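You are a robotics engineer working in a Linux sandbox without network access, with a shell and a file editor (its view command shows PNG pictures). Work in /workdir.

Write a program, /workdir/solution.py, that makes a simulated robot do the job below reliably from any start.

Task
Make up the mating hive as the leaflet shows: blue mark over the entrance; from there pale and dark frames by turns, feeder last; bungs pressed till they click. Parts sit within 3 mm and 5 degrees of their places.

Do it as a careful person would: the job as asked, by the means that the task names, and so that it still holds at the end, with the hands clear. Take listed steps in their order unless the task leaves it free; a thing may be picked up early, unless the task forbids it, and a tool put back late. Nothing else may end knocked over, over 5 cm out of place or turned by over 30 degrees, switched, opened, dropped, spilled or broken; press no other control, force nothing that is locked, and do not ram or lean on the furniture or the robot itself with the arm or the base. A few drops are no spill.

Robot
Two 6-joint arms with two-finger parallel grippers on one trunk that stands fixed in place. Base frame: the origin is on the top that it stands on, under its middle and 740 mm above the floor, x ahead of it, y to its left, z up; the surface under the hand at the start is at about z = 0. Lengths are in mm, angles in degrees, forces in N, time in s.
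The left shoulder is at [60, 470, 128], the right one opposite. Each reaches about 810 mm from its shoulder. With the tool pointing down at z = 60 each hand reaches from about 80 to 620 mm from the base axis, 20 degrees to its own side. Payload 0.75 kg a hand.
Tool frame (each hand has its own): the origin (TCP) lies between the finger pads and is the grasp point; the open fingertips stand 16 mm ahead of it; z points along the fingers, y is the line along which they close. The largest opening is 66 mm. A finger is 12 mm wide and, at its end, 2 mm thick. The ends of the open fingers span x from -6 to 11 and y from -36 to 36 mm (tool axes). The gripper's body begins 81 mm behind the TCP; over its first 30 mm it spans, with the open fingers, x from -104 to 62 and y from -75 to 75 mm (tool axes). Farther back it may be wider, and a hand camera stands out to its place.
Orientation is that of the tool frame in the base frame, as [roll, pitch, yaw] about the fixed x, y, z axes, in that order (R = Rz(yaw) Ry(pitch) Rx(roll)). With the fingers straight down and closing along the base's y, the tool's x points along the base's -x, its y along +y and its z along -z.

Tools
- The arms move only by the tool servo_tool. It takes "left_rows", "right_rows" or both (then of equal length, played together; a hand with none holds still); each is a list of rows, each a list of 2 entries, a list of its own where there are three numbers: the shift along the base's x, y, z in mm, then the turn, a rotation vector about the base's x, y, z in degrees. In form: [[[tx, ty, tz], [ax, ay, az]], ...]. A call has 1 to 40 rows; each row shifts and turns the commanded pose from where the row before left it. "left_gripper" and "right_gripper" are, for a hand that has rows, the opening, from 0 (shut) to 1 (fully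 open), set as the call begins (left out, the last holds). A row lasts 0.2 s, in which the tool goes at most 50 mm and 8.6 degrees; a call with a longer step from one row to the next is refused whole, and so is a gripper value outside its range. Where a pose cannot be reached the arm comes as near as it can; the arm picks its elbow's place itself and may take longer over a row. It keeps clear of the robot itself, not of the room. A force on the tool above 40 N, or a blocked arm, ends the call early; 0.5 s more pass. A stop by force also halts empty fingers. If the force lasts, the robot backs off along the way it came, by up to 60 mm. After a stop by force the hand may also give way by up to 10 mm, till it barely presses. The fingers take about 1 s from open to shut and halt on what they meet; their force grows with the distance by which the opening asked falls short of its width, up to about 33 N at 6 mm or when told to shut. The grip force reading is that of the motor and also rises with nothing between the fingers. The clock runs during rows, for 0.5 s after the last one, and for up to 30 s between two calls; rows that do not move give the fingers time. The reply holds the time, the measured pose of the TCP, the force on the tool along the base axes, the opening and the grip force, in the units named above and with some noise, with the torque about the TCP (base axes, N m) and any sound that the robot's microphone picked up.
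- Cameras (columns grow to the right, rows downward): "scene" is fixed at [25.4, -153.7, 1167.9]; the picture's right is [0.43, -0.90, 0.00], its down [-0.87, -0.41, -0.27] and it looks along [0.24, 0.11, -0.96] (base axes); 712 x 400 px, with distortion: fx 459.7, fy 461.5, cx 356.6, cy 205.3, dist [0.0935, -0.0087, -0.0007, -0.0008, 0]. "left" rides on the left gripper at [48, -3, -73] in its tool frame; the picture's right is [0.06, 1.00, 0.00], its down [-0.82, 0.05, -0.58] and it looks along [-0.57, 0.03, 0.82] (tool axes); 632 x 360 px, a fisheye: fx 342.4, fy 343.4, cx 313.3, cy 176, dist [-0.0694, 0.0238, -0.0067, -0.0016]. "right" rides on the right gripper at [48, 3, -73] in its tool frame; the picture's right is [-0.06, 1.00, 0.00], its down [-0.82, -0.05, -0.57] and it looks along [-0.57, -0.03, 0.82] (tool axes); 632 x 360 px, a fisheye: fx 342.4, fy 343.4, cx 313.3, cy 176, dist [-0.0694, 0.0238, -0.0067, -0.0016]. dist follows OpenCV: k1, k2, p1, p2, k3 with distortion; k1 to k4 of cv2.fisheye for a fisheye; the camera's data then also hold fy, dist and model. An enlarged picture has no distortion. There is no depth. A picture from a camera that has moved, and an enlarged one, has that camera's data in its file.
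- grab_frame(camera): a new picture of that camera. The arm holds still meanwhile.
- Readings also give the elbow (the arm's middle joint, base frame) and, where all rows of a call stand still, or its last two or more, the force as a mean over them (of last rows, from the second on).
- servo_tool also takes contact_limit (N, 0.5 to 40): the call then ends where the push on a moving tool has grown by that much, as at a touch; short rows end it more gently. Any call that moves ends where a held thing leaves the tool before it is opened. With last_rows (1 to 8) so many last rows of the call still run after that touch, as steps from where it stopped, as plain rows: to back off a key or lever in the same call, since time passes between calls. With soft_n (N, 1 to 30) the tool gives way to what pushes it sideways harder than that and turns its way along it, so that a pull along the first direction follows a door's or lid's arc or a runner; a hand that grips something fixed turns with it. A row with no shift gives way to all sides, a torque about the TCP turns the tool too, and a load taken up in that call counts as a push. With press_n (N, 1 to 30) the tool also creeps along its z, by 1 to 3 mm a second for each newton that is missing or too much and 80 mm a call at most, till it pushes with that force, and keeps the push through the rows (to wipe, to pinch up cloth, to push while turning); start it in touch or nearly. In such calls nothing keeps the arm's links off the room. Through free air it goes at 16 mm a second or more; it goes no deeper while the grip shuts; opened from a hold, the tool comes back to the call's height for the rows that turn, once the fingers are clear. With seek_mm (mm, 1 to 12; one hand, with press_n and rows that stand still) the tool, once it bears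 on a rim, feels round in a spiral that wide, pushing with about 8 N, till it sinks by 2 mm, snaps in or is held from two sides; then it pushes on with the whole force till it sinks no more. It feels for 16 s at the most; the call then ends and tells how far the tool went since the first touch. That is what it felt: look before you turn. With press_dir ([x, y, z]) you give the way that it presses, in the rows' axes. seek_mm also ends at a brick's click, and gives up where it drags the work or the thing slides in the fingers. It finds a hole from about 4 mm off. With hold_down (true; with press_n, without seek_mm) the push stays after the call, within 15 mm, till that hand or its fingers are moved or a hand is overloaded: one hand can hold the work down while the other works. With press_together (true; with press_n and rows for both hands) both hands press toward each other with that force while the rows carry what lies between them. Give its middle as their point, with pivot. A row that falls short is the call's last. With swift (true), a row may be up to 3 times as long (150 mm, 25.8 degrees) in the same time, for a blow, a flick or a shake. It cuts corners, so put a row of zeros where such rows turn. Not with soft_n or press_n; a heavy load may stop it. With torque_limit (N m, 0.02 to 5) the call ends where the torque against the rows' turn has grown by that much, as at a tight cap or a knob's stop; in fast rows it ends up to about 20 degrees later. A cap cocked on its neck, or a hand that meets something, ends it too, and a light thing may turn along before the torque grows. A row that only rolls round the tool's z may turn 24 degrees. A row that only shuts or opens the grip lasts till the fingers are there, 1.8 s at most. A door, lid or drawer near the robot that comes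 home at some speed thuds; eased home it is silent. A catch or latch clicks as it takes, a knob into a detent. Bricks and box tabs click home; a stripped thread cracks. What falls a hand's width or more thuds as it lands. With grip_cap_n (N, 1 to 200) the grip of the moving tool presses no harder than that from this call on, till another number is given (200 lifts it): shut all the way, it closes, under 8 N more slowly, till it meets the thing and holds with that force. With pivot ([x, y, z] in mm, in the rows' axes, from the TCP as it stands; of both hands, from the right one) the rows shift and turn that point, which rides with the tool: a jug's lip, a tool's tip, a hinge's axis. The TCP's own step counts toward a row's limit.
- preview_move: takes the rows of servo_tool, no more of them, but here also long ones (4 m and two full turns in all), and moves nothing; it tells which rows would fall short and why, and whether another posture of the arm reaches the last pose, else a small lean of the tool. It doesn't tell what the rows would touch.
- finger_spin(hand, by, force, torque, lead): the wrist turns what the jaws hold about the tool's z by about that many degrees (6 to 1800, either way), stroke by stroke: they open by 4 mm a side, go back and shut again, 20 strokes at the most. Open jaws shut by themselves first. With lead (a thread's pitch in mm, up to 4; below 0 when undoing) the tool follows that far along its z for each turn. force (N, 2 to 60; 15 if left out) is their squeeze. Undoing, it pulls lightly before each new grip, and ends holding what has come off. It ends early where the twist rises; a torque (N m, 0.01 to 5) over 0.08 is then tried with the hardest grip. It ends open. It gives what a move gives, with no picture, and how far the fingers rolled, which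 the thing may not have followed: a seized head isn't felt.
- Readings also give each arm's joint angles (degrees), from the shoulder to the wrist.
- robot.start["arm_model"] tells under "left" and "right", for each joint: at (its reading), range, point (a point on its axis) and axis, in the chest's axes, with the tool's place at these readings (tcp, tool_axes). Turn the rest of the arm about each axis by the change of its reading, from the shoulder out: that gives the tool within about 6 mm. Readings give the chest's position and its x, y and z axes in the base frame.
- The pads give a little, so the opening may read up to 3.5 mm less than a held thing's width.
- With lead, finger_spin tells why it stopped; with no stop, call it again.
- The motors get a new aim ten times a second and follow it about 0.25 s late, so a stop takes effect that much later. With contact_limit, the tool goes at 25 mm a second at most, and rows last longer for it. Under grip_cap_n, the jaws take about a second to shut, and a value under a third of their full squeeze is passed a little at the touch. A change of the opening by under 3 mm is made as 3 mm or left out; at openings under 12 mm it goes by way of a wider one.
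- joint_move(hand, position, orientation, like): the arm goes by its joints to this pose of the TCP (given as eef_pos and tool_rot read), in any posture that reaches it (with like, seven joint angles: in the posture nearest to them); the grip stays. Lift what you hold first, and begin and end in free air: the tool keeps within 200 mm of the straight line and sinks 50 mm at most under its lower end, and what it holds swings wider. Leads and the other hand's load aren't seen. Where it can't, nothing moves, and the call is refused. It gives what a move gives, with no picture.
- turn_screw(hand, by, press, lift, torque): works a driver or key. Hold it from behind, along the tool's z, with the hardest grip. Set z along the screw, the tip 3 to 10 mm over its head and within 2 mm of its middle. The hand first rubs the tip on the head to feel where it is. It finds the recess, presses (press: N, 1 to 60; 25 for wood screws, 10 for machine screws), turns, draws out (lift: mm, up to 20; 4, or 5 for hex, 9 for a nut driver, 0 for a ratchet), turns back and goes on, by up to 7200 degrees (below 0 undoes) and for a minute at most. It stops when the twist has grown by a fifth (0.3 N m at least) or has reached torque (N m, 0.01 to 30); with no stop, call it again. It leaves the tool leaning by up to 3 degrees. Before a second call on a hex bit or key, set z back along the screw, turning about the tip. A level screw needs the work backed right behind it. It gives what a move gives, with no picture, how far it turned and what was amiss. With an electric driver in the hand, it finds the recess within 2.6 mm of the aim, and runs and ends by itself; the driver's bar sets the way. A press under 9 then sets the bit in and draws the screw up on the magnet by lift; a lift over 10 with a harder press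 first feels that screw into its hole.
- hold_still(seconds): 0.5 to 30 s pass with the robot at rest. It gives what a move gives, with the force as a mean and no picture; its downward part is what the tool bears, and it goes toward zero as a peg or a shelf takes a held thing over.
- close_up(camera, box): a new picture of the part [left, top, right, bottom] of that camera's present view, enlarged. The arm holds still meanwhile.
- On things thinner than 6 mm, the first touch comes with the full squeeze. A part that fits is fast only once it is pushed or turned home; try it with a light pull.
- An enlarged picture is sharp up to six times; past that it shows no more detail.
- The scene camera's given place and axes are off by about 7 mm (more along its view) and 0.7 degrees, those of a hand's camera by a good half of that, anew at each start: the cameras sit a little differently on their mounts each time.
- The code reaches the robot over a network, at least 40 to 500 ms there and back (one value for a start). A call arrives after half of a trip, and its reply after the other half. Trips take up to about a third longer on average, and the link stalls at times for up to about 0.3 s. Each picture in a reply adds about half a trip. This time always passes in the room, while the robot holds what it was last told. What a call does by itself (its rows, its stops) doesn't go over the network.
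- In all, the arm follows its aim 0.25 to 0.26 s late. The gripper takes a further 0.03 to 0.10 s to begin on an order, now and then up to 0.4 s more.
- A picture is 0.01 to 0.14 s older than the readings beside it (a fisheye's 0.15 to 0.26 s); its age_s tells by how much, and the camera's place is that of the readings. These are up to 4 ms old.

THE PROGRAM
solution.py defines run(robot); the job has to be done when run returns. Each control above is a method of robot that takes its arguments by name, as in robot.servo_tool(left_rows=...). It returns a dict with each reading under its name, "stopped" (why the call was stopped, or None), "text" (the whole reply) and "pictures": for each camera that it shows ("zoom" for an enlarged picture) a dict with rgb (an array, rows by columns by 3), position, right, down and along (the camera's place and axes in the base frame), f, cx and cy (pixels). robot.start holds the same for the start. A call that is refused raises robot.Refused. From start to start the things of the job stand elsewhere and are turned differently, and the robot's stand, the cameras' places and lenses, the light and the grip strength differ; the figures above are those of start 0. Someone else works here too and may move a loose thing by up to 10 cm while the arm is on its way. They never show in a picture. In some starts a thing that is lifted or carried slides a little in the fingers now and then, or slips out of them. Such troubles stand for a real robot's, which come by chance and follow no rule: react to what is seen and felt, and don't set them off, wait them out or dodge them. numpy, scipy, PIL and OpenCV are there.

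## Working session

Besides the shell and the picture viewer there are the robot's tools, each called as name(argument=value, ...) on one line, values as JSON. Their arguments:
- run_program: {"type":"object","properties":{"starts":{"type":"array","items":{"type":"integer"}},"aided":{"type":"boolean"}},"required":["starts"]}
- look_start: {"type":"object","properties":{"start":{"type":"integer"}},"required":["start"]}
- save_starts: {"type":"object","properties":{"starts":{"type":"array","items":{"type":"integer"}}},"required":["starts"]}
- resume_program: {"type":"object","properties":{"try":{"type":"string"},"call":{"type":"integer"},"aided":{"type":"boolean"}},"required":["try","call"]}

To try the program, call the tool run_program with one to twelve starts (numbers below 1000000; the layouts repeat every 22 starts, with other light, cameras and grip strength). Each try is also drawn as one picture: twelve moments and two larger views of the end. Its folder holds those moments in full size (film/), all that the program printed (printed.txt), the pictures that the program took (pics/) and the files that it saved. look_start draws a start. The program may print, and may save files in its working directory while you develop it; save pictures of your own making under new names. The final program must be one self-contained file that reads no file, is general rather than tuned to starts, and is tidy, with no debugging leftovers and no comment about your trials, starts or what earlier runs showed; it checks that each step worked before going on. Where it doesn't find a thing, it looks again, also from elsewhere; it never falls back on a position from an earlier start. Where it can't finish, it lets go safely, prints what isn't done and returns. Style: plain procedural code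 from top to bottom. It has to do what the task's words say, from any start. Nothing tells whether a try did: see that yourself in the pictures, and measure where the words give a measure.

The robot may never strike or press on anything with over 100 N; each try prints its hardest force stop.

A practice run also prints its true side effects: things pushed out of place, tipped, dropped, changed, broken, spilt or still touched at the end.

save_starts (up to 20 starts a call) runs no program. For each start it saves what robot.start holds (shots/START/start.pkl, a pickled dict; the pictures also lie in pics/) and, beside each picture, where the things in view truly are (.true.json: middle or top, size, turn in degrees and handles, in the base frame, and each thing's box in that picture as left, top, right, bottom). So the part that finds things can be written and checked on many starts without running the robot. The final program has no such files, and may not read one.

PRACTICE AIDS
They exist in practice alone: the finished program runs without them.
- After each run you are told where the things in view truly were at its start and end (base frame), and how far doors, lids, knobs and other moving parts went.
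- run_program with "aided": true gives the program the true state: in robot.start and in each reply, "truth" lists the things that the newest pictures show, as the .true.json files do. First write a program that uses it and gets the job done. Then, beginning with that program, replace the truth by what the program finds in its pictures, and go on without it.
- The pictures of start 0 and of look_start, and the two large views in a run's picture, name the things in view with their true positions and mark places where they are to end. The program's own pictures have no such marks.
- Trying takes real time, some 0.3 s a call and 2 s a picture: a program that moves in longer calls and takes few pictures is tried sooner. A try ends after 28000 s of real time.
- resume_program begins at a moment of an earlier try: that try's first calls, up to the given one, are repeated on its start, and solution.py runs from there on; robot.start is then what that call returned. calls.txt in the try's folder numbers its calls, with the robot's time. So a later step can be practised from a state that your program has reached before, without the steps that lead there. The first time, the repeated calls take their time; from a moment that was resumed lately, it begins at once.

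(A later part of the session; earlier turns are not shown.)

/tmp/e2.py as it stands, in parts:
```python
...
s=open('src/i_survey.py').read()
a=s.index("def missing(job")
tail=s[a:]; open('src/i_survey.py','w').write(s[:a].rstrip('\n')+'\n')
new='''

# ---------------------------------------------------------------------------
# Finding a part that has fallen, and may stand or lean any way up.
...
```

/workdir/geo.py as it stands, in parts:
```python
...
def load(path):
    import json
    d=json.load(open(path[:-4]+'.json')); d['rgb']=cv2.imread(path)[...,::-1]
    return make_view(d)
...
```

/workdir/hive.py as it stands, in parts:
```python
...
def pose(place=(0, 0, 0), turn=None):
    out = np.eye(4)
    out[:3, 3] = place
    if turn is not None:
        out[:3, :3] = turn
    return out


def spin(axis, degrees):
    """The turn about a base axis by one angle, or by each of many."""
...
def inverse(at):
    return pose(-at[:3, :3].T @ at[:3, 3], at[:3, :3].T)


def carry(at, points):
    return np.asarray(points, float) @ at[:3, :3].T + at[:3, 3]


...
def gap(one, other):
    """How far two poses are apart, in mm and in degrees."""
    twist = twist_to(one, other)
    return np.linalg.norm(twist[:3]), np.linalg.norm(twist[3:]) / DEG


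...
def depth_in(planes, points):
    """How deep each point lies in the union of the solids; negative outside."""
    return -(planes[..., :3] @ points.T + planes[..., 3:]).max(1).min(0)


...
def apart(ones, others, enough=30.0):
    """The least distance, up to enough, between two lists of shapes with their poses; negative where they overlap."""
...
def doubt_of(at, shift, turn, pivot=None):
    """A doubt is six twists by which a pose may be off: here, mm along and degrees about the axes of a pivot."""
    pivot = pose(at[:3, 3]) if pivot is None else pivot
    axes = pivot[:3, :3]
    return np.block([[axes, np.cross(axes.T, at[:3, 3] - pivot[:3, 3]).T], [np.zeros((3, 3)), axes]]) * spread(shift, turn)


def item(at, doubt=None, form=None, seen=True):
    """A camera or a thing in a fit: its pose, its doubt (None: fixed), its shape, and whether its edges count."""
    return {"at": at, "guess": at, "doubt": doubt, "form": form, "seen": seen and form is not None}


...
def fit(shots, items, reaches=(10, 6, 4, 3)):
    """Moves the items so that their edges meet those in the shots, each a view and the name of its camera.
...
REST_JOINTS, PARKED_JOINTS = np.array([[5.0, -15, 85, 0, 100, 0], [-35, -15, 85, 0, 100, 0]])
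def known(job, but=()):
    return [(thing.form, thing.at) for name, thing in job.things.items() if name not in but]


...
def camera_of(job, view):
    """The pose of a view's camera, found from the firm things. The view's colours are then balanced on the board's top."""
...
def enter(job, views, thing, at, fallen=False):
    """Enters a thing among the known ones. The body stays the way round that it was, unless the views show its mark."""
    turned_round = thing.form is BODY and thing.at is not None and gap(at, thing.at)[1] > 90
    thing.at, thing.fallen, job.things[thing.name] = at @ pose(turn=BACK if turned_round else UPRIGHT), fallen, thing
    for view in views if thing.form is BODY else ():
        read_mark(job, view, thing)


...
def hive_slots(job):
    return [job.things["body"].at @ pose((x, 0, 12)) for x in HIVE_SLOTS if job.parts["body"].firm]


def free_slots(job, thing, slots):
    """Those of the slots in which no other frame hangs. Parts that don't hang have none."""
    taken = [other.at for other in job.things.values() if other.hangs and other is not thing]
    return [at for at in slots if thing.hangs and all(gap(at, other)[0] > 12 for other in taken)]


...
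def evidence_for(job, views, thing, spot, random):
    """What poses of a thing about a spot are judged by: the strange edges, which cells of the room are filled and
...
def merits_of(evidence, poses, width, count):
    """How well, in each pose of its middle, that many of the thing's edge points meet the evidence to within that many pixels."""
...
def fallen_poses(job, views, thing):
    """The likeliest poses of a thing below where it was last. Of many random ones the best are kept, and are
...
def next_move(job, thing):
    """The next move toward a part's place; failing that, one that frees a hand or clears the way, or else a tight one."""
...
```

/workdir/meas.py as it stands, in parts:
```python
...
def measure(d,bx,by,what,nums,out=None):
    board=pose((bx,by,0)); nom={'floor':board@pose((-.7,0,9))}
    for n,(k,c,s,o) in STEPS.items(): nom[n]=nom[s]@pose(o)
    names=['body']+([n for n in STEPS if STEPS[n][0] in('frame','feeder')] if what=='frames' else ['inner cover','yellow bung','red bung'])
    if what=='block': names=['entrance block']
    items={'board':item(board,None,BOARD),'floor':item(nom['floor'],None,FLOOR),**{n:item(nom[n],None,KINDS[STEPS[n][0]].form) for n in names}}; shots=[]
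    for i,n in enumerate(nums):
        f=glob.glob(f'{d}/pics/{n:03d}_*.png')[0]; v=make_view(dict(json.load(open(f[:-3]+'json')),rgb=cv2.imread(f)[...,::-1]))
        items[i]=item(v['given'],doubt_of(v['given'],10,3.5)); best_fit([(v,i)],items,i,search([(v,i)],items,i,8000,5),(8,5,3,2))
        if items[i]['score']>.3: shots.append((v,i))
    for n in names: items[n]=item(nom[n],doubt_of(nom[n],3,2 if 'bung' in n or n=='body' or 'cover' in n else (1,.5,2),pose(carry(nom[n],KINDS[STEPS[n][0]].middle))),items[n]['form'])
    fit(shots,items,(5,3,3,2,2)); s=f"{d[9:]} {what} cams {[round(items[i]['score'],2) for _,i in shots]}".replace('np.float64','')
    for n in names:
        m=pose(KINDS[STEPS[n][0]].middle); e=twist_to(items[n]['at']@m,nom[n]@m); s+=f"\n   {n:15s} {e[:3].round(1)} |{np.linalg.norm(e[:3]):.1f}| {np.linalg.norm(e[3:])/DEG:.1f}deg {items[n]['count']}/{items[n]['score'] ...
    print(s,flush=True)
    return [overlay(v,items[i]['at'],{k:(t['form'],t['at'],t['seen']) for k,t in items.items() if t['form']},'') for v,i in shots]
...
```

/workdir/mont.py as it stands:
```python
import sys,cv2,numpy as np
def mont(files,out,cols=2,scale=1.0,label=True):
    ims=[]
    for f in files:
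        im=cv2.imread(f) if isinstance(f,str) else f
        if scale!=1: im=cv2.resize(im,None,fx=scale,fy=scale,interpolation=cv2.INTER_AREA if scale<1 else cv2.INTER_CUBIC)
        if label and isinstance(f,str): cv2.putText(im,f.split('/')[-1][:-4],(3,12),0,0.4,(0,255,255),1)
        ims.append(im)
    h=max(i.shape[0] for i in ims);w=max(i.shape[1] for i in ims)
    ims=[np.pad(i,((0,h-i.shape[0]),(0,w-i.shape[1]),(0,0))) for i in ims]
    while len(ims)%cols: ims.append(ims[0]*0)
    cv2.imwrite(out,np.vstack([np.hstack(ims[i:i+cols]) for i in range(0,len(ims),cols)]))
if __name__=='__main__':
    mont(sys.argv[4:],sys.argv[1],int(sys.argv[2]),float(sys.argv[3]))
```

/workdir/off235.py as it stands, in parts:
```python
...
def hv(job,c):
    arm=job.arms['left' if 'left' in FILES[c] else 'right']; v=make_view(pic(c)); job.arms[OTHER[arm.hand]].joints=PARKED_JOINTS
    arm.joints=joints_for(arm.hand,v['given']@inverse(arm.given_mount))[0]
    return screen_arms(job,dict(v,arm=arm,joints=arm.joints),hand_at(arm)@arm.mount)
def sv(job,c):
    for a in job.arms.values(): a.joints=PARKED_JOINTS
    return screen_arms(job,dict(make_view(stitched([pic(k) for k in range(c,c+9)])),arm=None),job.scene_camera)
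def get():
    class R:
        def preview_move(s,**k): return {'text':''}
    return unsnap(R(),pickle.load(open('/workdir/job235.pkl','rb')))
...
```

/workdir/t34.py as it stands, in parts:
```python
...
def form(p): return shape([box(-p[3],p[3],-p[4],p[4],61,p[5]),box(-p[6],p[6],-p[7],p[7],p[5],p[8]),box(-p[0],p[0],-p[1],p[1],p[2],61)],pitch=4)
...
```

```bash
cd /workdir; cat > t65.py <<'E'
from off235 import *
import sys,time
def case(c):
    if c.startswith('235'):
        job=get(); a=(323,333,335,337,340,342,345) if c=='235' else (429,439,441,443,446,448,451)
        views=[sv(job,a[0])]+[hv(job,k) for k in a[1:]]
        for v in views: camera_of(job,v)
        return job,views,job.parts['pale frame 1'],np.array([319-375,-60+50,81])
    run,n=c.split(':'); d=pickle.load(open(f'runs/{run}/landed{int(n):03d}.pkl','rb')); views=[load(run,k)[1][0] for k in d['ns']]; job,_,thing,_=load(run,d['ns'][-1])
    T=[np.array(t['centre'])-d['board'] for t in d['truth'] if t['name'][:4]==('fram' if d['name']=='feeder' else d['name'][:4]) and (t.get('tilt') or 0)>2]
    return job,views,thing,T[0] if T else np.zeros(3)
if __name__=='__main__':
  for c in sys.argv[1:]:
    job,views,thing,true=case(c); part=thing.kind; shots=[(v,i) for i,v in enumerate(views)]; t0=time.time()
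    items={i:item(camera_of(job,v)) for v,i in shots}; items.update({n:item(o.at,None,o.form,False) for n,o in job.things.items()})
    def judged(g):
        items[thing.name]=r=item(g,doubt_of(g,4,5,pose(carry(g,part.middle))),thing.form); fit(shots,items,(8,5,3,2)); return dict(r,worth=(r['score']-.25)*r['count'])
    def show(r):
        m=carry(inverse(job.things['board'].at)@r['at'],part.middle); return f"d{np.linalg.norm(m-true):.0f} t{np.degrees(np.arccos(r['at'][2,2])):.0f} {r['count']}/{r['score']:.2f}={r['worth']:.0f} ap{apart([(thing.form,r['at'])],known(job),3):.0f}"
    R=sorted(map(judged,fallen_poses(job,views,thing)),key=lambda r:-r['worth']); t1=time.time()
    ev=evidence_for(job,views,thing,carry(thing.at,part.middle)*(1,1,0),np.random.default_rng(0))
    P=np.array([s@pose((x,y,z),spin('x',a)) for s in free_slots(job,thing,hive_slots(job)) for x in(-6,-3,0,3,6) for y in range(-16,17,4) for z in range(20,61,4) for a in range(0,360,6)])
    m=merits_of(ev,P,4,160); ch=[]
    for at in P[np.argsort(-m)[:300]]:
        if len(ch)<6 and all(sum(gap(at,o))>15 for o in ch): ch.append(at)
    Q=sorted((judged(at@pose(-part.middle)) for at in ch),key=lambda r:-r['worth'])
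    print(c,len(thing.form['points']),len(thing.false_places),f'{t1-t0:.0f}s',' | '.join(map(show,R[:3])),f'\n      slots {time.time()-t1:.0f}s',' | '.join(map(show,Q[:3])),flush=True)
E
export OMP_NUM_THREADS=1 OPENBLAS_NUM_THREADS=1; (timeout 280 python3 t65.py 235 235b 038_start53:201 038_start53:333 038_start46:141 > /tmp/a0 2>&1 & timeout 280 python3 t65.py 038_start78:236 038_start78:323 038_start78:122 038_start53:155 038_start61:62 > /tmp/a1 2>&1; wait); cat /tmp/a0 /tmp/a1
```

```text
235 372 0 27s d86 t171 925/0.18=-64 ap2 | d81 t175 973/0.18=-67 ap-1 | d90 t164 898/0.17=-69 ap-2 
      slots 16s d2 t92 564/0.55=167 ap-1 | d12 t89 571/0.34=49 ap-6 | d25 t14 900/0.24=-10 ap-6
235b 372 0 26s d174 t98 874/0.24=-13 ap3 | d87 t176 1041/0.21=-42 ap2 | d91 t166 966/0.20=-52 ap-4 
      slots 16s d2 t92 564/0.55=169 ap-0 | d12 t89 581/0.34=51 ap-5 | d28 t4 930/0.20=-43 ap-1
038_start53:201 372 0 25s d82 t174 903/0.23=-18 ap-4 | d85 t93 855/0.21=-35 ap-6 | d75 t176 897/0.20=-41 ap-4 
      slots 18s d30 t12 923/0.27=15 ap-7 | d25 t7 899/0.12=-118 ap-6 | d55 t84 1013/0.13=-126 ap0
038_start53:333 372 1 25s d68 t153 1142/0.18=-77 ap-2 | d66 t148 1175/0.18=-80 ap-4 | d74 t167 1074/0.17=-83 ap-4 
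      slots 19s d13 t85 457/0.39=63 ap-7 | d3 t96 438/0.35=43 ap-7 | d23 t11 743/0.31=42 ap-5
038_start46:141 372 2 26s d2 t79 837/0.51=217 ap-1 | d2 t81 809/0.41=125 ap0 | d22 t64 941/0.21=-40 ap-6 
      slots 27s d20 t84 603/0.19=-39 ap-4 | d31 t84 757/0.14=-82 ap-2 | d13 t82 874/0.13=-102 ap-0
038_start78:236 372 0 26s d83 t159 1100/0.23=-19 ap-4 | d94 t164 1085/0.23=-27 ap-4 | d81 t175 1183/0.21=-51 ap-4 
      slots 19s d2 t79 508/0.61=181 ap-1 | d4 t114 623/0.36=69 ap-6 | d13 t102 549/0.37=68 ap-6
038_start78:323 372 3 25s d86 t106 868/0.24=-5 ap-7 | d78 t154 1175/0.19=-75 ap-5 | d88 t168 1218/0.18=-83 ap3 
      slots 19s d2 t79 631/0.58=209 ap-2 | d2 t79 635/0.58=207 ap-2 | d9 t113 659/0.29=25 ap-5
038_start78:122 372 0 26s d1 t88 628/0.60=218 ap-2 | d23 t133 947/0.30=49 ap-6 | d31 t147 957/0.29=34 ap-6 
      slots 26s d63 t98 935/0.10=-143 ap-6 | d60 t93 901/0.08=-149 ap-2 | d69 t68 1266/0.12=-163 ap-2
038_start53:155 372 2 25s d1 t87 634/0.50=161 ap-1 | d1 t88 633/0.50=159 ap-1 | d1 t87 654/0.49=156 ap-2 
      slots 26s d47 t86 702/0.14=-79 ap-3 | d65 t86 763/0.14=-86 ap3 | d79 t83 900/0.15=-93 ap1
038_start61:62 372 0 20s d41 t176 1014/0.27=20 ap-2 | d42 t176 1019/0.26=12 ap-4 | d42 t176 1016/0.26=9 ap-4 
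      slots 20s d177 t85 143/0.19=-9 ap-6 | d181 t76 220/0.21=-9 ap-5 | d178 t104 139/0.18=-9 ap-6
```

```bash
cd /workdir; cat > t66.py <<'E'
from t65 import *
import mont
for c in sys.argv[1:]:
    job,views,thing,true=case(c); part=thing.kind; shots=[(v,i) for i,v in enumerate(views)]; t0=time.time()
    items={i:item(camera_of(job,v)) for v,i in shots}; items.update({n:item(o.at,None,o.form,False) for n,o in job.things.items()})
    def judged(g):
        items[thing.name]=r=item(g,doubt_of(g,4,5,pose(carry(g,part.middle))),thing.form); fit(shots,items,(8,5,3,2)); return dict(r,worth=(r['score']-.25)*r['count'])
    def show(r):
        m=carry(inverse(job.things['board'].at)@r['at'],part.middle); return f"#{r['k']} d{np.linalg.norm(m-true):.0f} t{np.degrees(np.arccos(r['at'][2,2])):.0f} {r['count']}/{r['score']:.2f}={r['worth']:.0f} ap{apart([(thing.form,r['at'])],known(job),3):.0f}"
    ev=evidence_for(job,views,thing,carry(thing.at,part.middle)*(1,1,0),np.random.default_rng(0)); t1=time.time()
    slots=free_slots(job,thing,hive_slots(job)); walls=[job.things[n] for n in('body','floor')]
    S=np.array([pose((0,y,z),spin('x',a)) for y in range(-18,19,3) for z in range(14,70,3) for a in range(0,360,4)])
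    pts=np.einsum('nij,kj->nki',(hive_slots(job)[3]@S)[:,:3,:3],(thing.form['corners']-part.middle)[[0,3,4,7,12,15,16,19]]*(0,1,1))+(hive_slots(job)[3]@S)[:,None,:3,3]
    dep=np.max([depth_in(w.form['planes'],carry(inverse(w.at),pts.reshape(-1,3))).reshape(len(S),-1).max(1) for w in walls],0)
    S=S[np.abs(dep)<2.5]
    P=np.concatenate([s@pose((x,0,0))@S for s in slots for x in(-6,-2,2,6)]); ev.filled=ev.filled*0
    m=merits_of(ev,P,3,160); ch=[]
    for at in P[np.argsort(-m)[:500]]:
        if len(ch)<8 and all(sum(gap(at,o))>15 for o in ch): ch.append(at)
    Q=sorted((dict(judged(at@pose(-part.middle)),k=k) for k,at in enumerate(ch)),key=lambda r:-r['worth'])
    print(c,len(S),len(P),f'slots {time.time()-t1:.0f}s',' | '.join(map(show,Q[:3])),flush=True)
    if c=='038_start53:201':
        ims=[]
        for v in views[1:]:
            im=bgr(v); ims.append(im)
        mont.mont(ims,'v/a1.jpg',2)
    if Q[0]['score']>.4:
        enter(job,[],thing,Q[0]['at'],True); t1=time.time()
        for a in job.arms.values(): a.joints=a.order=PARKED_JOINTS
        d=lambda m:m and (m.arm.hand,m.width,m.last,m.tight,m.lift)
        print('   move',d(next_move(job,thing)),f'{time.time()-t1:.0f}s',end=' ')
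        for n in [n for n,t in job.things.items() if t.hangs and t.done][::-1]:
            t=job.things[n]; t.aside=True; m=next_move(job,t); print(n,d(m),end=' '); t.at=m.place if m else t.at
        print('\n   emptied',d(next_move(job,thing)),f'{time.time()-t1:.0f}s',flush=True)
E
export OMP_NUM_THREADS=1 OPENBLAS_NUM_THREADS=1; (timeout 200 python3 t66.py 038_start53:201 038_start53:333 > /tmp/a0 2>&1 & timeout 200 python3 t66.py 235 038_start78:236 > /tmp/a1 2>&1; wait); cat /tmp/a0 /tmp/a1 | sed 's/np.float64//g; s/np\.//g'
```

```text
038_start53:201 7796 124736 slots 15s #4 d2 t103 512/0.54=148 ap-7 | #0 d2 t103 513/0.54=147 ap-7 | #5 d3 t104 528/0.52=144 ap-7
   move None 3s feeder ('right', (31.6), True, False, 105) dark frame 3 ('right', (31.6), True, False, 105) dark frame 2 ('right', (31.6), True, False, 105) 
   emptied None 6s
038_start53:333 7796 124736 slots 15s #7 d2 t103 461/0.61=165 ap-7 | #0 d4 t91 444/0.36=51 ap-7 | #4 d14 t76 471/0.34=45 ap-7
   move None 3s feeder ('right', (31.6), True, False, 105) dark frame 3 ('right', (31.6), True, False, 105) dark frame 2 ('right', (31.6), True, False, 105) 
   emptied None 6s
235 7776 93312 slots 12s #2 d2 t92 561/0.55=168 ap-0 | #0 d2 t92 565/0.55=167 ap-1 | #5 d2 t92 567/0.54=165 ap-1
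   move ('right', (13.8), False_, True, 129) 9s dark frame 3 ('right', (31.6), True, False, 105) dark frame 2 ('right', (31.6), True, False, 105) dark frame 1 ('right', (31.6), True, False, 105) feeder ('right', (31.6), True, False, 105) 
   emptied ('left', (17.7), False_, True, 129) 18s
038_start78:236 7785 124560 slots 14s #1 d2 t79 508/0.61=181 ap-1 | #0 d5 t113 620/0.35=64 ap-6 | #2 d6 t112 625/0.35=63 ap-6
   move None 3s feeder ('right', (31.6), True, False, 105) dark frame 3 ('right', (31.6), True, False, 105) dark frame 2 ('right', (31.6), True, False, 105) 
   emptied None 6s
```

View /workdir/v/a1.jpg

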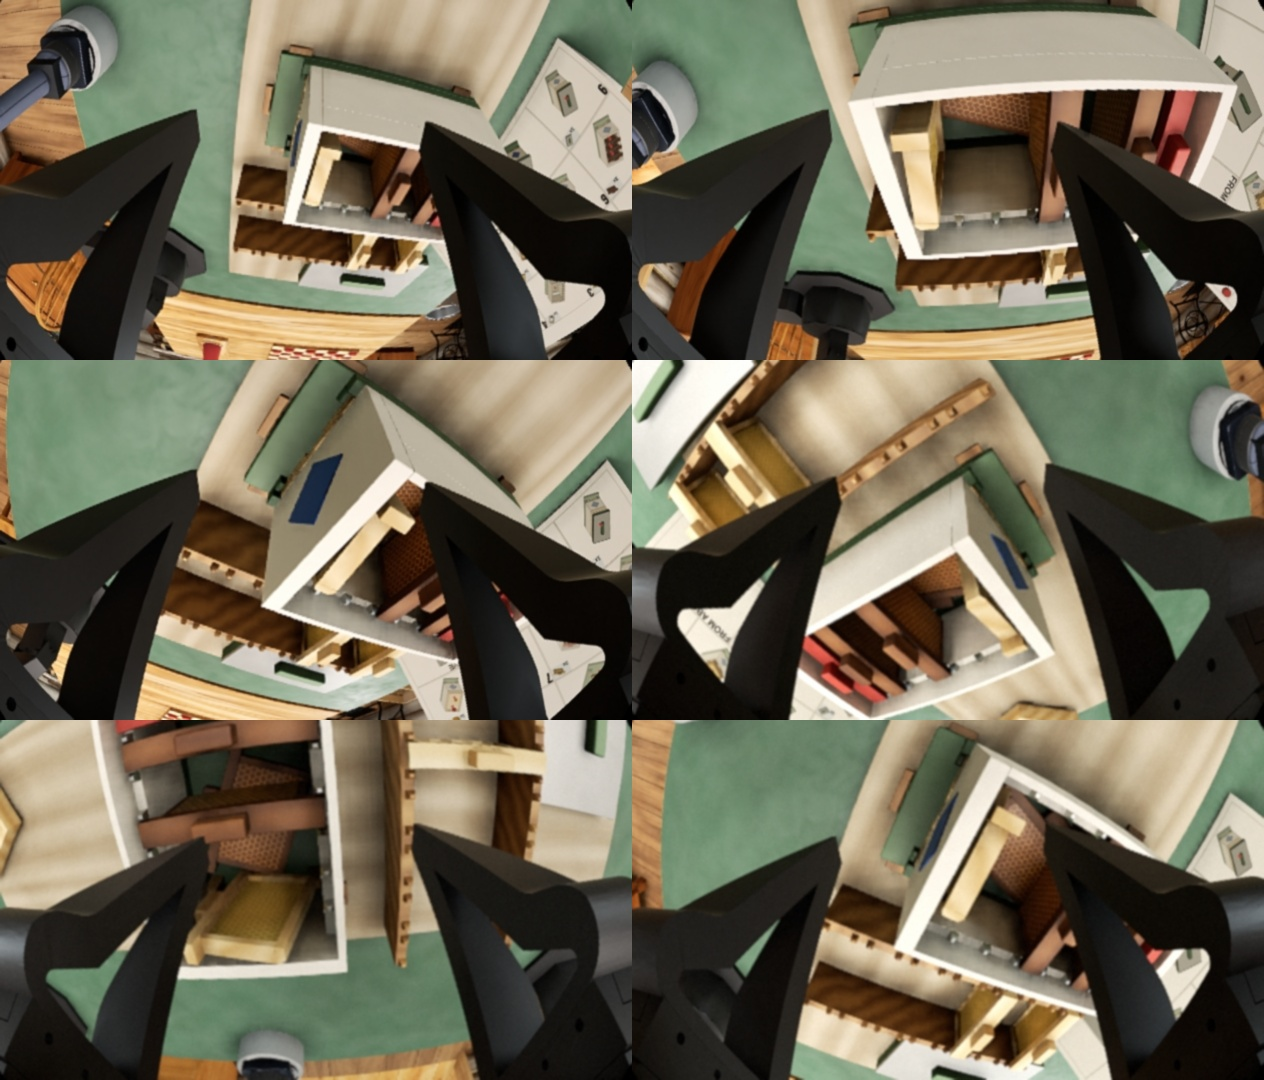

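```bash
cd /workdir && cmp solution.py solution_clean_044.py && wc -l solution.py src/*.py && ls -d runs/046* 2>/dev/null; ls | head -150 | tr '\n' ' '; cat sheet.py
```

```text
  2051 solution.py
    88 src/a_poses.py
    82 src/b_shapes.py
    99 src/c_arms.py
   299 src/d_vision.py
   121 src/e_parts.py
   125 src/f_motion.py
   266 src/g_plan.py
   127 src/h_look.py
   304 src/i_survey.py
   164 src/i_tumble.py
   149 src/j_work.py
   227 src/k_job.py
  4102 total
runs/046_start228
runs/046_start231
runs/046_start235
runs/046_start238
NOTES.md __pycache__ around.py build.py cams006.pkl cases.py colours.pkl dev.py devhook.py devworld.py e1.py e10.py e11.py e12.py e13.py e14.py e15.py e2.py e3.py e4.py e5.py e6.py e7.py e8.py e9.py ed.py err9.pkl fake.py geo.py geo1.pkl hive.py job235.pkl meas.py mkres.py mock.py mont.py off235.py pics proto.py refit.py rep.py runs sheet.py shots slide.py solution.py solution_clean_030.py solution_clean_042.py solution_clean_044.py src src_ctx10 src_ctx4 src_ctx5 src_ctx6 src_ctx7 src_ctx8 src_ctx9 start0 t1.py t10.py t11.py t12.py t13.py t14.py t15.py t16.py t17.py t18.py t19.py t2.py t20.py t21.py t22.py t23.py t24.py t25.py t26.py t27.py t28.py t29.py t3.py t30.py t31.py t32.py t32b.py t33.py t34.py t35.py t36.py t37.py t38.py t39.py t4.py t40.py t41.py t42.py t43.py t44.py t45.py t46.py t47.py t48.py t49.py t5.py t50.py t51.py t52.py t53.py t54.py t55.py t56.py t57.py t58.py t59.py t6.py t60.py t61.py t62.py t63.py t64.py t65.py t66.py t7.py t8.py t9.py tab.py truth.py two.sh undef.py v x1.py x10.py x11.py x2.py x3.py x4.py x5.py x6.py x7.py x8.py x9.py # contact sheet of a run's close-ups: python3 sheet.py RUN first last [step]
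import sys,glob,os,cv2,numpy as np,mont
d=glob.glob(f'/workdir/runs/{sys.argv[1]}*')[0]; num=lambda f:int(os.path.basename(f).split('_')[0])
F=sorted(glob.glob(d+'/pics/*zoom.png'),key=num); a,b=int(sys.argv[2]),int(sys.argv[3]) or None; ims=[]
for f in F[a:b]:
    im=cv2.imread(f); h,w=im.shape[:2]; im=cv2.resize(im[:,max(0,(w-h)//2):(w+h)//2],(200,200),interpolation=cv2.INTER_AREA); cv2.putText(im,str(num(f)),(2,12),0,.4,(0,255,255),1); ims.append(im)
mont.mont(ims,sys.argv[4] if len(sys.argv)>4 else 'v/a.jpg',9)
```

```bash
cd /workdir && cat src/i_tumble.py src/k_job.py
```

```text
# ---------------------------------------------------------------------------
# Finding a part that has fallen, and may stand or lean any way up.
# ---------------------------------------------------------------------------

def strange_edges(job, view, thing):
    """A copy of a view with only those longer edges that are near the thing's colour and belong to no known thing."""
    camera, layers, strokes = camera_of(job, view), edge_layers(view), [np.zeros((0, 2, 2))]
    coloured = cv2.blur(np.max([tint(view, thing.colour, shade) for shade in (1, 2, 3)], 0), (3, 3)) > 0.4
    for name, other in job.things.items():
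        points, ways = outline(view, camera, other.form, other.at, known(job, but=[name]))
        strokes.append(to_pixels(view, carry(inverse(camera) @ other.at, np.stack([points - 3 * ways, points + 3 * ways], 1))))
    strokes = np.concatenate(strokes)
    across, down = (strokes[:, 1] - strokes[:, 0]).T
    for k, layer in enumerate(layers):
        kept, alike = cv2.dilate(np.uint8(coloured), np.ones((9, 9), np.uint8)), np.abs((np.arctan2(down, across) / np.pi * 8 - k) % 8 - 4) < 1.5
        cv2.polylines(kept, list(np.rint(strokes[alike]).astype(np.int32)), False, 0, 5)
        _, pieces, sizes, _ = cv2.connectedComponentsWithStats(np.uint8(layer))
        layer &= (kept > 0) & (np.hypot(sizes[:, 2], sizes[:, 3]) > 12)[pieces]
    return dict(view, distances=edge_distances(layers), nearness={})


def evidence_for(job, views, thing, spot, random):
    """What poses of a thing about a spot are judged by: the strange edges, which cells of the room are filled and
    which each view shows, and some of the thing's edge points (from its middle) with the sides from which they show."""
    form, middle = thing.form, thing.kind.middle
    picks, sides = random.permutation(len(form["points"]))[:160], unit(random.normal(size=(300, 3)))
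    grid = spot + np.moveaxis(np.mgrid[-245:246:7, -245:246:7, -14:260:7], 0, -1)
    sheets, solids = grid.reshape(len(grid), -1, 3), known(job) + [(TABLE, np.eye(4))]
    return SimpleNamespace(
        views=[strange_edges(job, view, thing) for view in views], spot=spot, grid=grid, sides=sides,
        filled=np.ravel([np.max([depth_in(solid["planes"], carry(inverse(at), sheet)) for solid, at in solids], 0) > 2 for sheet in sheets]),
        shown=[np.ravel([in_sight(view, view["camera"], sheet, known(job))[1] for sheet in sheets]) for view in views],
        points=form["points"][picks] - middle, ways=form["ways"][picks],
        facing=np.array([~hidden(middle + 400 * side, form["points"][picks], [(form, np.eye(4))]) for side in sides]))


def merits_of(evidence, poses, width, count):
    """How well, in each pose of its middle, that many of the thing's edge points meet the evidence to within that many pixels."""
    points, ways, merits = evidence.points[:count], evidence.ways[:count], []
    for batch in np.array_split(poses, len(poses) // 2500 + 1):
        turns, middles = batch[:, :3, :3], batch[:, None, :3, 3]
        places = np.r_[np.zeros((1, 3)), points] @ turns.transpose(0, 2, 1) + middles - evidence.grid[0, 0, 0]
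        cells = np.ravel_multi_index(np.rint(places / 7).astype(int).transpose(2, 0, 1), evidence.grid.shape[:3], mode="clip")
        filled = evidence.filled[cells]
        merit = -0.1 * filled[:, 0] - 0.5 * filled.mean(1) - ((middles - evidence.spot)[:, 0, :2] ** 2).sum(1) / 1e6
        for view, shown in zip(evidence.views, evidence.shown):
            side = (((view["camera"][:3, 3] - middles) @ turns)[:, 0] @ evidence.sides.T).argmax(1)
            reward = rewards(view, inverse(view["camera"]) @ batch, points, ways, nearness(view, width))
            merit += (reward * evidence.facing[side, :count] * shown[cells[:, 1:]]).mean(1) / len(evidence.views)
        merits.append(merit)
    return np.concatenate(merits)


def fallen_poses(job, views, thing):
    """The likeliest poses of a thing below where it was last. Of many random ones the best are kept, and are
    bettered by ever smaller nudges and by swings about their own edges."""
    random, spot = np.random.default_rng(len(thing.false_places) + len(views)), carry(thing.at, thing.kind.middle) * (1, 1, 0)
    evidence, count = evidence_for(job, views, thing, spot, random), 60000
    poses = many_nudged(pose(spot), np.c_[random.normal(0, 60, (count, 2)), random.uniform(5, 170, count), Rotation.random(count, random).as_rotvec()])
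    poses = poses[np.argsort(-merits_of(evidence, poses, 10, 48))]
    poses[500:, :3, 3] = random.normal(poses[np.arange(500, count) % 500, :3, 3], 15)
    merits = merits_of(evidence, poses, 10, 48)
    for scale in (1, 1, 0.8, 0.6, 0.5, 0.5, 0.4, 0.4, 0.3, 0.2, 0.1):
        moves = list(many_nudged(np.eye(4), random.normal(size=(30, 6)) * spread(12, 15) * scale * np.linspace(0, 1.3, 30)[:, None]))
        for hinge in random.integers(len(evidence.points), size=20):
            swing = np.outer(random.normal(0, (20, 1)), evidence.ways[hinge]).ravel()
            moves.append(nudged(pose(evidence.points[hinge]), swing) @ pose(-evidence.points[hinge]))
        trials = poses[np.argsort(-merits)[:int(100 + 1000 * scale ** 2)], None] @ np.array(moves)
        merits = merits_of(evidence, trials.reshape(-1, 4, 4), 10 if scale == 1 else 6 if scale > 0.3 else 3, int(50 / scale)).reshape(len(trials), -1)
        poses, merits = trials[np.arange(len(trials)), merits.argmax(1)], merits.max(1)
    chosen = []
    for at in poses[np.argsort(-merits)]:
        if len(chosen) < 20 and all(sum(gap(at, turned_like(thing.kind, other, at))) > 15 for other in chosen):
            chosen.append(at)
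    return [at @ pose(-thing.kind.middle) for at in chosen]


def locate_fallen(job, views, thing):
    """Enters a fallen thing among the known ones, if it fits all these views well in some pose."""
    part, shots = thing.kind, [(view, number) for number, view in enumerate(views)]
    items = {number: item(camera_of(job, view)) for view, number in shots}
    items.update({name: item(other.at, None, other.form, False) for name, other in job.things.items()})

    def judged(guess):
        items[thing.name] = result = item(guess, doubt_of(guess, 4, 5, pose(carry(guess, part.middle))), thing.form)
        fit(shots, items, (8, 5, 3, 2))
        middle = carry(result["at"], [part.middle])
        trust = 0.85 ** sum(np.linalg.norm(middle - place) < 20 for place in thing.false_places)
        trust *= all(depth_in(form["planes"], carry(inverse(at), middle)) < 1 for form, at in known(job))
        return dict(result, score=trust * result["score"], worth=(trust * result["score"] - 0.25) * result["count"])

    guesses = fallen_poses(job, views, thing) + free_slots(job, thing, rack_slots(job) + hive_slots(job))
    best = max(map(judged, guesses), key=lambda result: result["worth"])
    best = max(map(judged, other_ways_up(part, best["at"])), key=lambda result: result["worth"])
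    if best["score"] > 0.4 and best["count"] > 0.7 * len(thing.form["points"]):
        enter(job, views, thing, best["at"], fallen=True)


# ---------------------------------------------------------------------------
# Searching.
# ---------------------------------------------------------------------------

def missing(job, things):
    return [thing for thing in things if thing.name not in job.things or (thing.form is BODY and not job.mark_seen)]


def search_view(job, view, things, least):
    """Looks for things in a view. The big ones come first, and of those the plainest, lest one be taken for another."""
    frames = [thing for thing in job.parts.values() if thing.hangs]
    if all(frame.at is None for frame in frames):
        read_rack(job, view)
    waiting = [thing for thing in missing(job, things) if not thing.hangs or thing.at is not None or least < 0.3]
    big = [thing for thing in waiting if np.ptp(thing.form["corners"], axis=0).max() > 150]
    ranks = {thing.name: -plainest(job, view, thing, np.inf)["plain"] for thing in big if len(big) > 1}
    for thing in sorted(waiting, key=lambda thing: ranks.get(thing.name, 1)):
        locate(job, view, thing, np.inf, least)


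def lookouts(job):
    """New views of the work area, from the hands all round and from the scene camera."""
    for arm in job.arms.values():
        for heading in (0, 25, 50, 75):
            travel(job, arm, np.array([heading, -20.0, 75, 0, 110, 0]))
            yield hand_view(job, arm)
        travel(job, arm, REST_JOINTS)
    yield scene_view(job)


def seek_nearby(job, overview, thing, least):
    """Looks for a thing from all sides of where it last was."""
    views = [overview]
    for arm in job.arms.values():
        for view in views_of(job, arm, [carry(thing.at, thing.kind.middle) * (1, 1, 0.4)], 3):
            camera_of(job, view)
            views.append(view)
        travel(job, arm, PARKED_JOINTS)
    if thing.name not in job.things:
        locate_fallen(job, views, thing)
    for view in views:
        search_view(job, view, [thing], least)


def seek(job, things):
    """Looks from ever other places until all these things are found."""
    for least in (0.3, 0.27, 0.2):
        if not missing(job, things):
            return
        for arm in job.arms.values():
            travel(job, arm, PARKED_JOINTS)
        overview = scene_view(job)
        for thing in missing(job, things):
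            if thing.at is not None:
                seek_nearby(job, overview, thing, least)
        search_view(job, overview, things, least)
        for view in lookouts(job) if missing(job, things) else ():
            search_view(job, view, things, least)
            if not missing(job, things):
                return
        for thing in missing(job, things):
            thing.false_places.clear()
    if missing(job, things):
        raise Mishap("can't find the " + ", ".join(thing.name for thing in missing(job, things)))


# ---------------------------------------------------------------------------
# The job.
# ---------------------------------------------------------------------------

def begin(robot):
    job = SimpleNamespace(robot=robot, arms={hand: new_arm(hand) for hand in OTHER}, things={}, balances={}, clicks=0, mark_seen=False,
                          parts={name: new_thing(name, *step[:2]) for name, step in STEPS.items()},
                          scene_lens=make_view(robot.start["pictures"]["scene"]))
    job.scene_camera = job.scene_lens["given"]
    take_readings(job, robot.start)
    for hand, arm in job.arms.items():
        view = make_view(robot.start["pictures"][hand])
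        arm.given_mount, arm.order = inverse(read_tool(robot.start, hand)) @ view["given"], arm.joints + arm.lead.mean(0)
        find_mount(arm, [view])
    return job


def survey(job):
    """Finds the board, and the parts that the scene camera shows plainly."""
    for arm in job.arms.values():
        travel(job, arm, PARKED_JOINTS)
        sync_order(job, arm)
    for heading in (-35, 5, 45):
        for arm in job.arms.values():
            travel(job, arm, np.r_[heading, PARKED_JOINTS[1:]])
        view = scene_view(job)
        if find_board(job, view):
            break
    else:
        raise Mishap("can't find the hive's floor")
    search_view(job, view, job.parts.values(), 0.3)


def place_of(job, thing):
    support, offset = STEPS[thing.name][2:]
    return job.things[support].at @ pose(offset)


def goals_of(job, thing):
    """Where a part is to go: to its place or, while the hive is taken apart, back into the rack or else anywhere aside."""
    if thing.aside:
        return free_slots(job, thing, rack_slots(job)) or resting_places(job, thing)
    return [place_of(job, thing)]


def stands_proud(job, thing):
    """How far a bung stands above its seat; infinitely far for anything but a bung in its hole."""
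    (x, y, z), upright = (inverse(place_of(job, thing)) @ thing.at)[:3, 3], thing.at[2, 2] > np.cos(20 * DEG)
    return z if thing.form["drums"] and np.hypot(x, y) < 3 and -3 < z < 8 and upright else np.inf


def in_place(job, thing):
    """Whether a part is in its place. The leeway starts well within the task's and grows with each setting down.

    A bung has to have clicked, or else to sit flush after several presses and a look from all sides, as at a fallen part."""
    leeway, middle = min(1.3 + 0.3 * thing.tries, 2.4), pose(thing.kind.middle)
    if thing.form["drums"]:
        return stands_proud(job, thing) < (leeway - 0.5 if job.clicks else 0.6) and (job.clicks or (thing.fallen and thing.tries > 3))
    shift, turn = gap(thing.at @ middle, turned_like(thing.kind, place_of(job, thing), thing.at) @ middle)
    return shift < leeway and turn < 3


def inspect(job, thing, arm, watcher):
    """Finds a part that a hand has just left; seated, unless another pose fits clearly better. If it isn't there, it counts as lost."""
    views = two_views(job, arm, watcher)
    score = examine(job, views, thing, 2.5, 2.5)
    if not (score or locate(job, views[0], thing, 130, 0.27)):
        del job.things[thing.name]
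        return False
    loose, seat = thing.at, turned_like(thing.kind, place_of(job, thing), thing.at)
    if score and not thing.form["drums"] and max(gap(loose, seat)) < 7:
        thing.at = seat
        if examine(job, views, thing, (0.6, 0.6, 0.3), (0.2, 0.2, 0.5)) < score - 0.12:
            thing.at = loose
    return True


def in_the_way(job, thing):
    """The loose part that keeps the hands from bringing this one to its place, if there is one."""
    loose = [other for other in job.parts.values() if not (other is thing or other.done or other.hangs or len(other.setbacks) > 2)]
    cleared = SimpleNamespace(**dict(vars(job), things=dict(job.things)))
    for other in sorted(loose, key=lambda other: apart([(thing.form, thing.at)], [(other.form, other.at)], 500))[:3]:
        del cleared.things[other.name]
        if plan_move(cleared, thing, goals_of(job, thing)):
            return other
    return None


def next_move(job, thing):
    """The next move toward a part's place; failing that, one that frees a hand or clears the way, or else a tight one."""
    held = next((arm.held for arm in job.arms.values() if arm.held), None)
    move = plan_move(job, thing, goals_of(job, thing)) if held is None or held is thing else None
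    other = None if move else held or in_the_way(job, thing)
    if other:
        spots = [at for at in resting_places(job, other) if other is thing or apart([(other.form, at)], [(thing.form, thing.at)], 80) > 70]
        move = plan_move(job, other, [at for at in spots if held or gap(at, other.at)[0] > 60])
    return move if move or held else plan_move(job, thing, goals_of(job, thing), tight=True)


def look_closer(job, thing):
    """Finds a part anew from a hand's camera."""
    for arm in job.arms.values():
        for view in () if arm.held else views_of(job, arm, [carry(thing.at, thing.kind.middle)], 2):
            if locate(job, view, thing, 130, 0.27):
                return


def shut_in(job, thing):
    """Whether a frame has fallen down between the walls of the body."""
    body = job.parts["body"]
    middle = carry(inverse(body.at) @ thing.at, thing.kind.middle)
    return thing.hangs and thing.fallen and body.done and (np.abs(middle) < BODY["high"]).all()


def dig_out(job, frame):
    """Takes the hive apart down to its floor, hangs the frame that lay in it back in the rack, and builds the hive up again."""
    built = [thing for thing in job.parts.values() if thing.done]
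    for thing in [*reversed(built[1:]), frame]:
        if thing is frame:
            del job.things[frame.name]
        thing.aside, thing.done, thing.firm = True, False, False
        bring(job, thing)
        thing.aside, thing.tries, thing.setbacks = False, 0, []
    for thing in built:
        install(job, thing)


def advance(job, thing):
    """Makes one move toward a part's goal, or presses it home. Returns whether it is then seen to be there."""
    seek(job, list(job.parts.values()))
    move = next_move(job, thing)
    if not move and shut_in(job, thing):
        dig_out(job, thing)
        return False
    if not move:
        if not holder_of(job, thing):
            look_closer(job, thing)
        raise Mishap(f"no hand can bring the {thing.name} to its place")
    arm, watcher, moved = move.arm, post_watcher(job, move), move.thing
    if not arm.held and moved is thing and stands_proud(job, thing) < np.inf:
        travel(job, arm, joints_to(arm, backed(move.hand))[0])
        if not inspect(job, thing, arm, watcher) or stands_proud(job, thing) == np.inf:
            return False
        press_home(job, arm, thing, place_of(job, thing))
        if thing.tries > 1 and not (job.clicks or thing.fallen):
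            distrust(job, thing)
            return False
    else:
        moved.setbacks.append(move.hold)
        if not arm.held:
            if not approach(job, move):
                moved.setbacks.pop()
                return False
            job.clicks = 0
            take(job, move)
        put(job, move, watcher)
    thing.tries += moved is thing and move.last
    return inspect(job, moved, arm, watcher) and moved is thing and (move.last if thing.aside else in_place(job, thing))


def recover(job):
    """After a mishap: a part that has left the fingers counts as lost, and a hand that is near something draws back."""
    take_readings(job, job.robot.hold_still(seconds=1))
    for arm in job.arms.values():
        if arm.held and arm.width < arm.held_width / 2:
            job.things.pop(arm.held.name).at = hand_at(arm) @ arm.grip
            arm.held = None
        with suppress(Mishap, job.robot.Refused):
            if room_around(job, arm, arm.joints) < 15:
                if not arm.held:
                    set_opening(job, arm, opening_for(max(arm.width, 20)))
                glide(job, arm, shifted(hand_at(arm), (0, 0, arm.held.kind.lift)) if arm.held else backed(hand_at(arm), 40), free=False)
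            sync_order(job, arm)


def bring(job, thing):
    """Brings one part to its goal, trying again after whatever goes wrong on the way."""
    job.clicks, troubles = 0, []
    for _ in range(16):
        try:
            if advance(job, thing):
                return
        except (Mishap, job.robot.Refused) as mishap:
            troubles.append(str(mishap))
            recover(job)
            if troubles.count(str(mishap)) > 3:
                raise
            if troubles.count(str(mishap)) > 1 and thing.name in job.things and not any(arm.held for arm in job.arms.values()):
                distrust(job, thing)
    raise Mishap(f"the {thing.name} doesn't come to sit in its place")


def install(job, thing):
    bring(job, thing)
    thing.done, thing.firm = True, thing.form is BODY or thing.form is COVER


def stand_down(job):
    """Sets down whatever a hand still holds, where it came from or else right below, and brings both arms to rest."""
    for arm in job.arms.values():
        with suppress(Mishap, job.robot.Refused):
            move = arm.held and plan_move(job, arm.held, [arm.held.home])
            if move:
                put(job, move, None)
        with suppress(Mishap, job.robot.Refused):
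            if arm.held:
                height = carry(hand_at(arm) @ arm.grip, arm.held.form["corners"])[:, 2].min()
                lower(job, arm, shifted(hand_at(arm), (0, 0, -height)), height)
                let_go(job, arm)
    for arm in job.arms.values():
        with suppress(Mishap, job.robot.Refused):
            travel(job, arm, REST_JOINTS)


def run(robot):
    job, steps = begin(robot), list(STEPS)
    try:
        survey(job)
        calibrate(job)
        while steps:
            install(job, job.parts[steps[0]])
            steps.pop(0)
    except (Mishap, robot.Refused) as mishap:
        print(f"Not done: {', '.join(steps)} ({mishap}).")
    stand_down(job)
```

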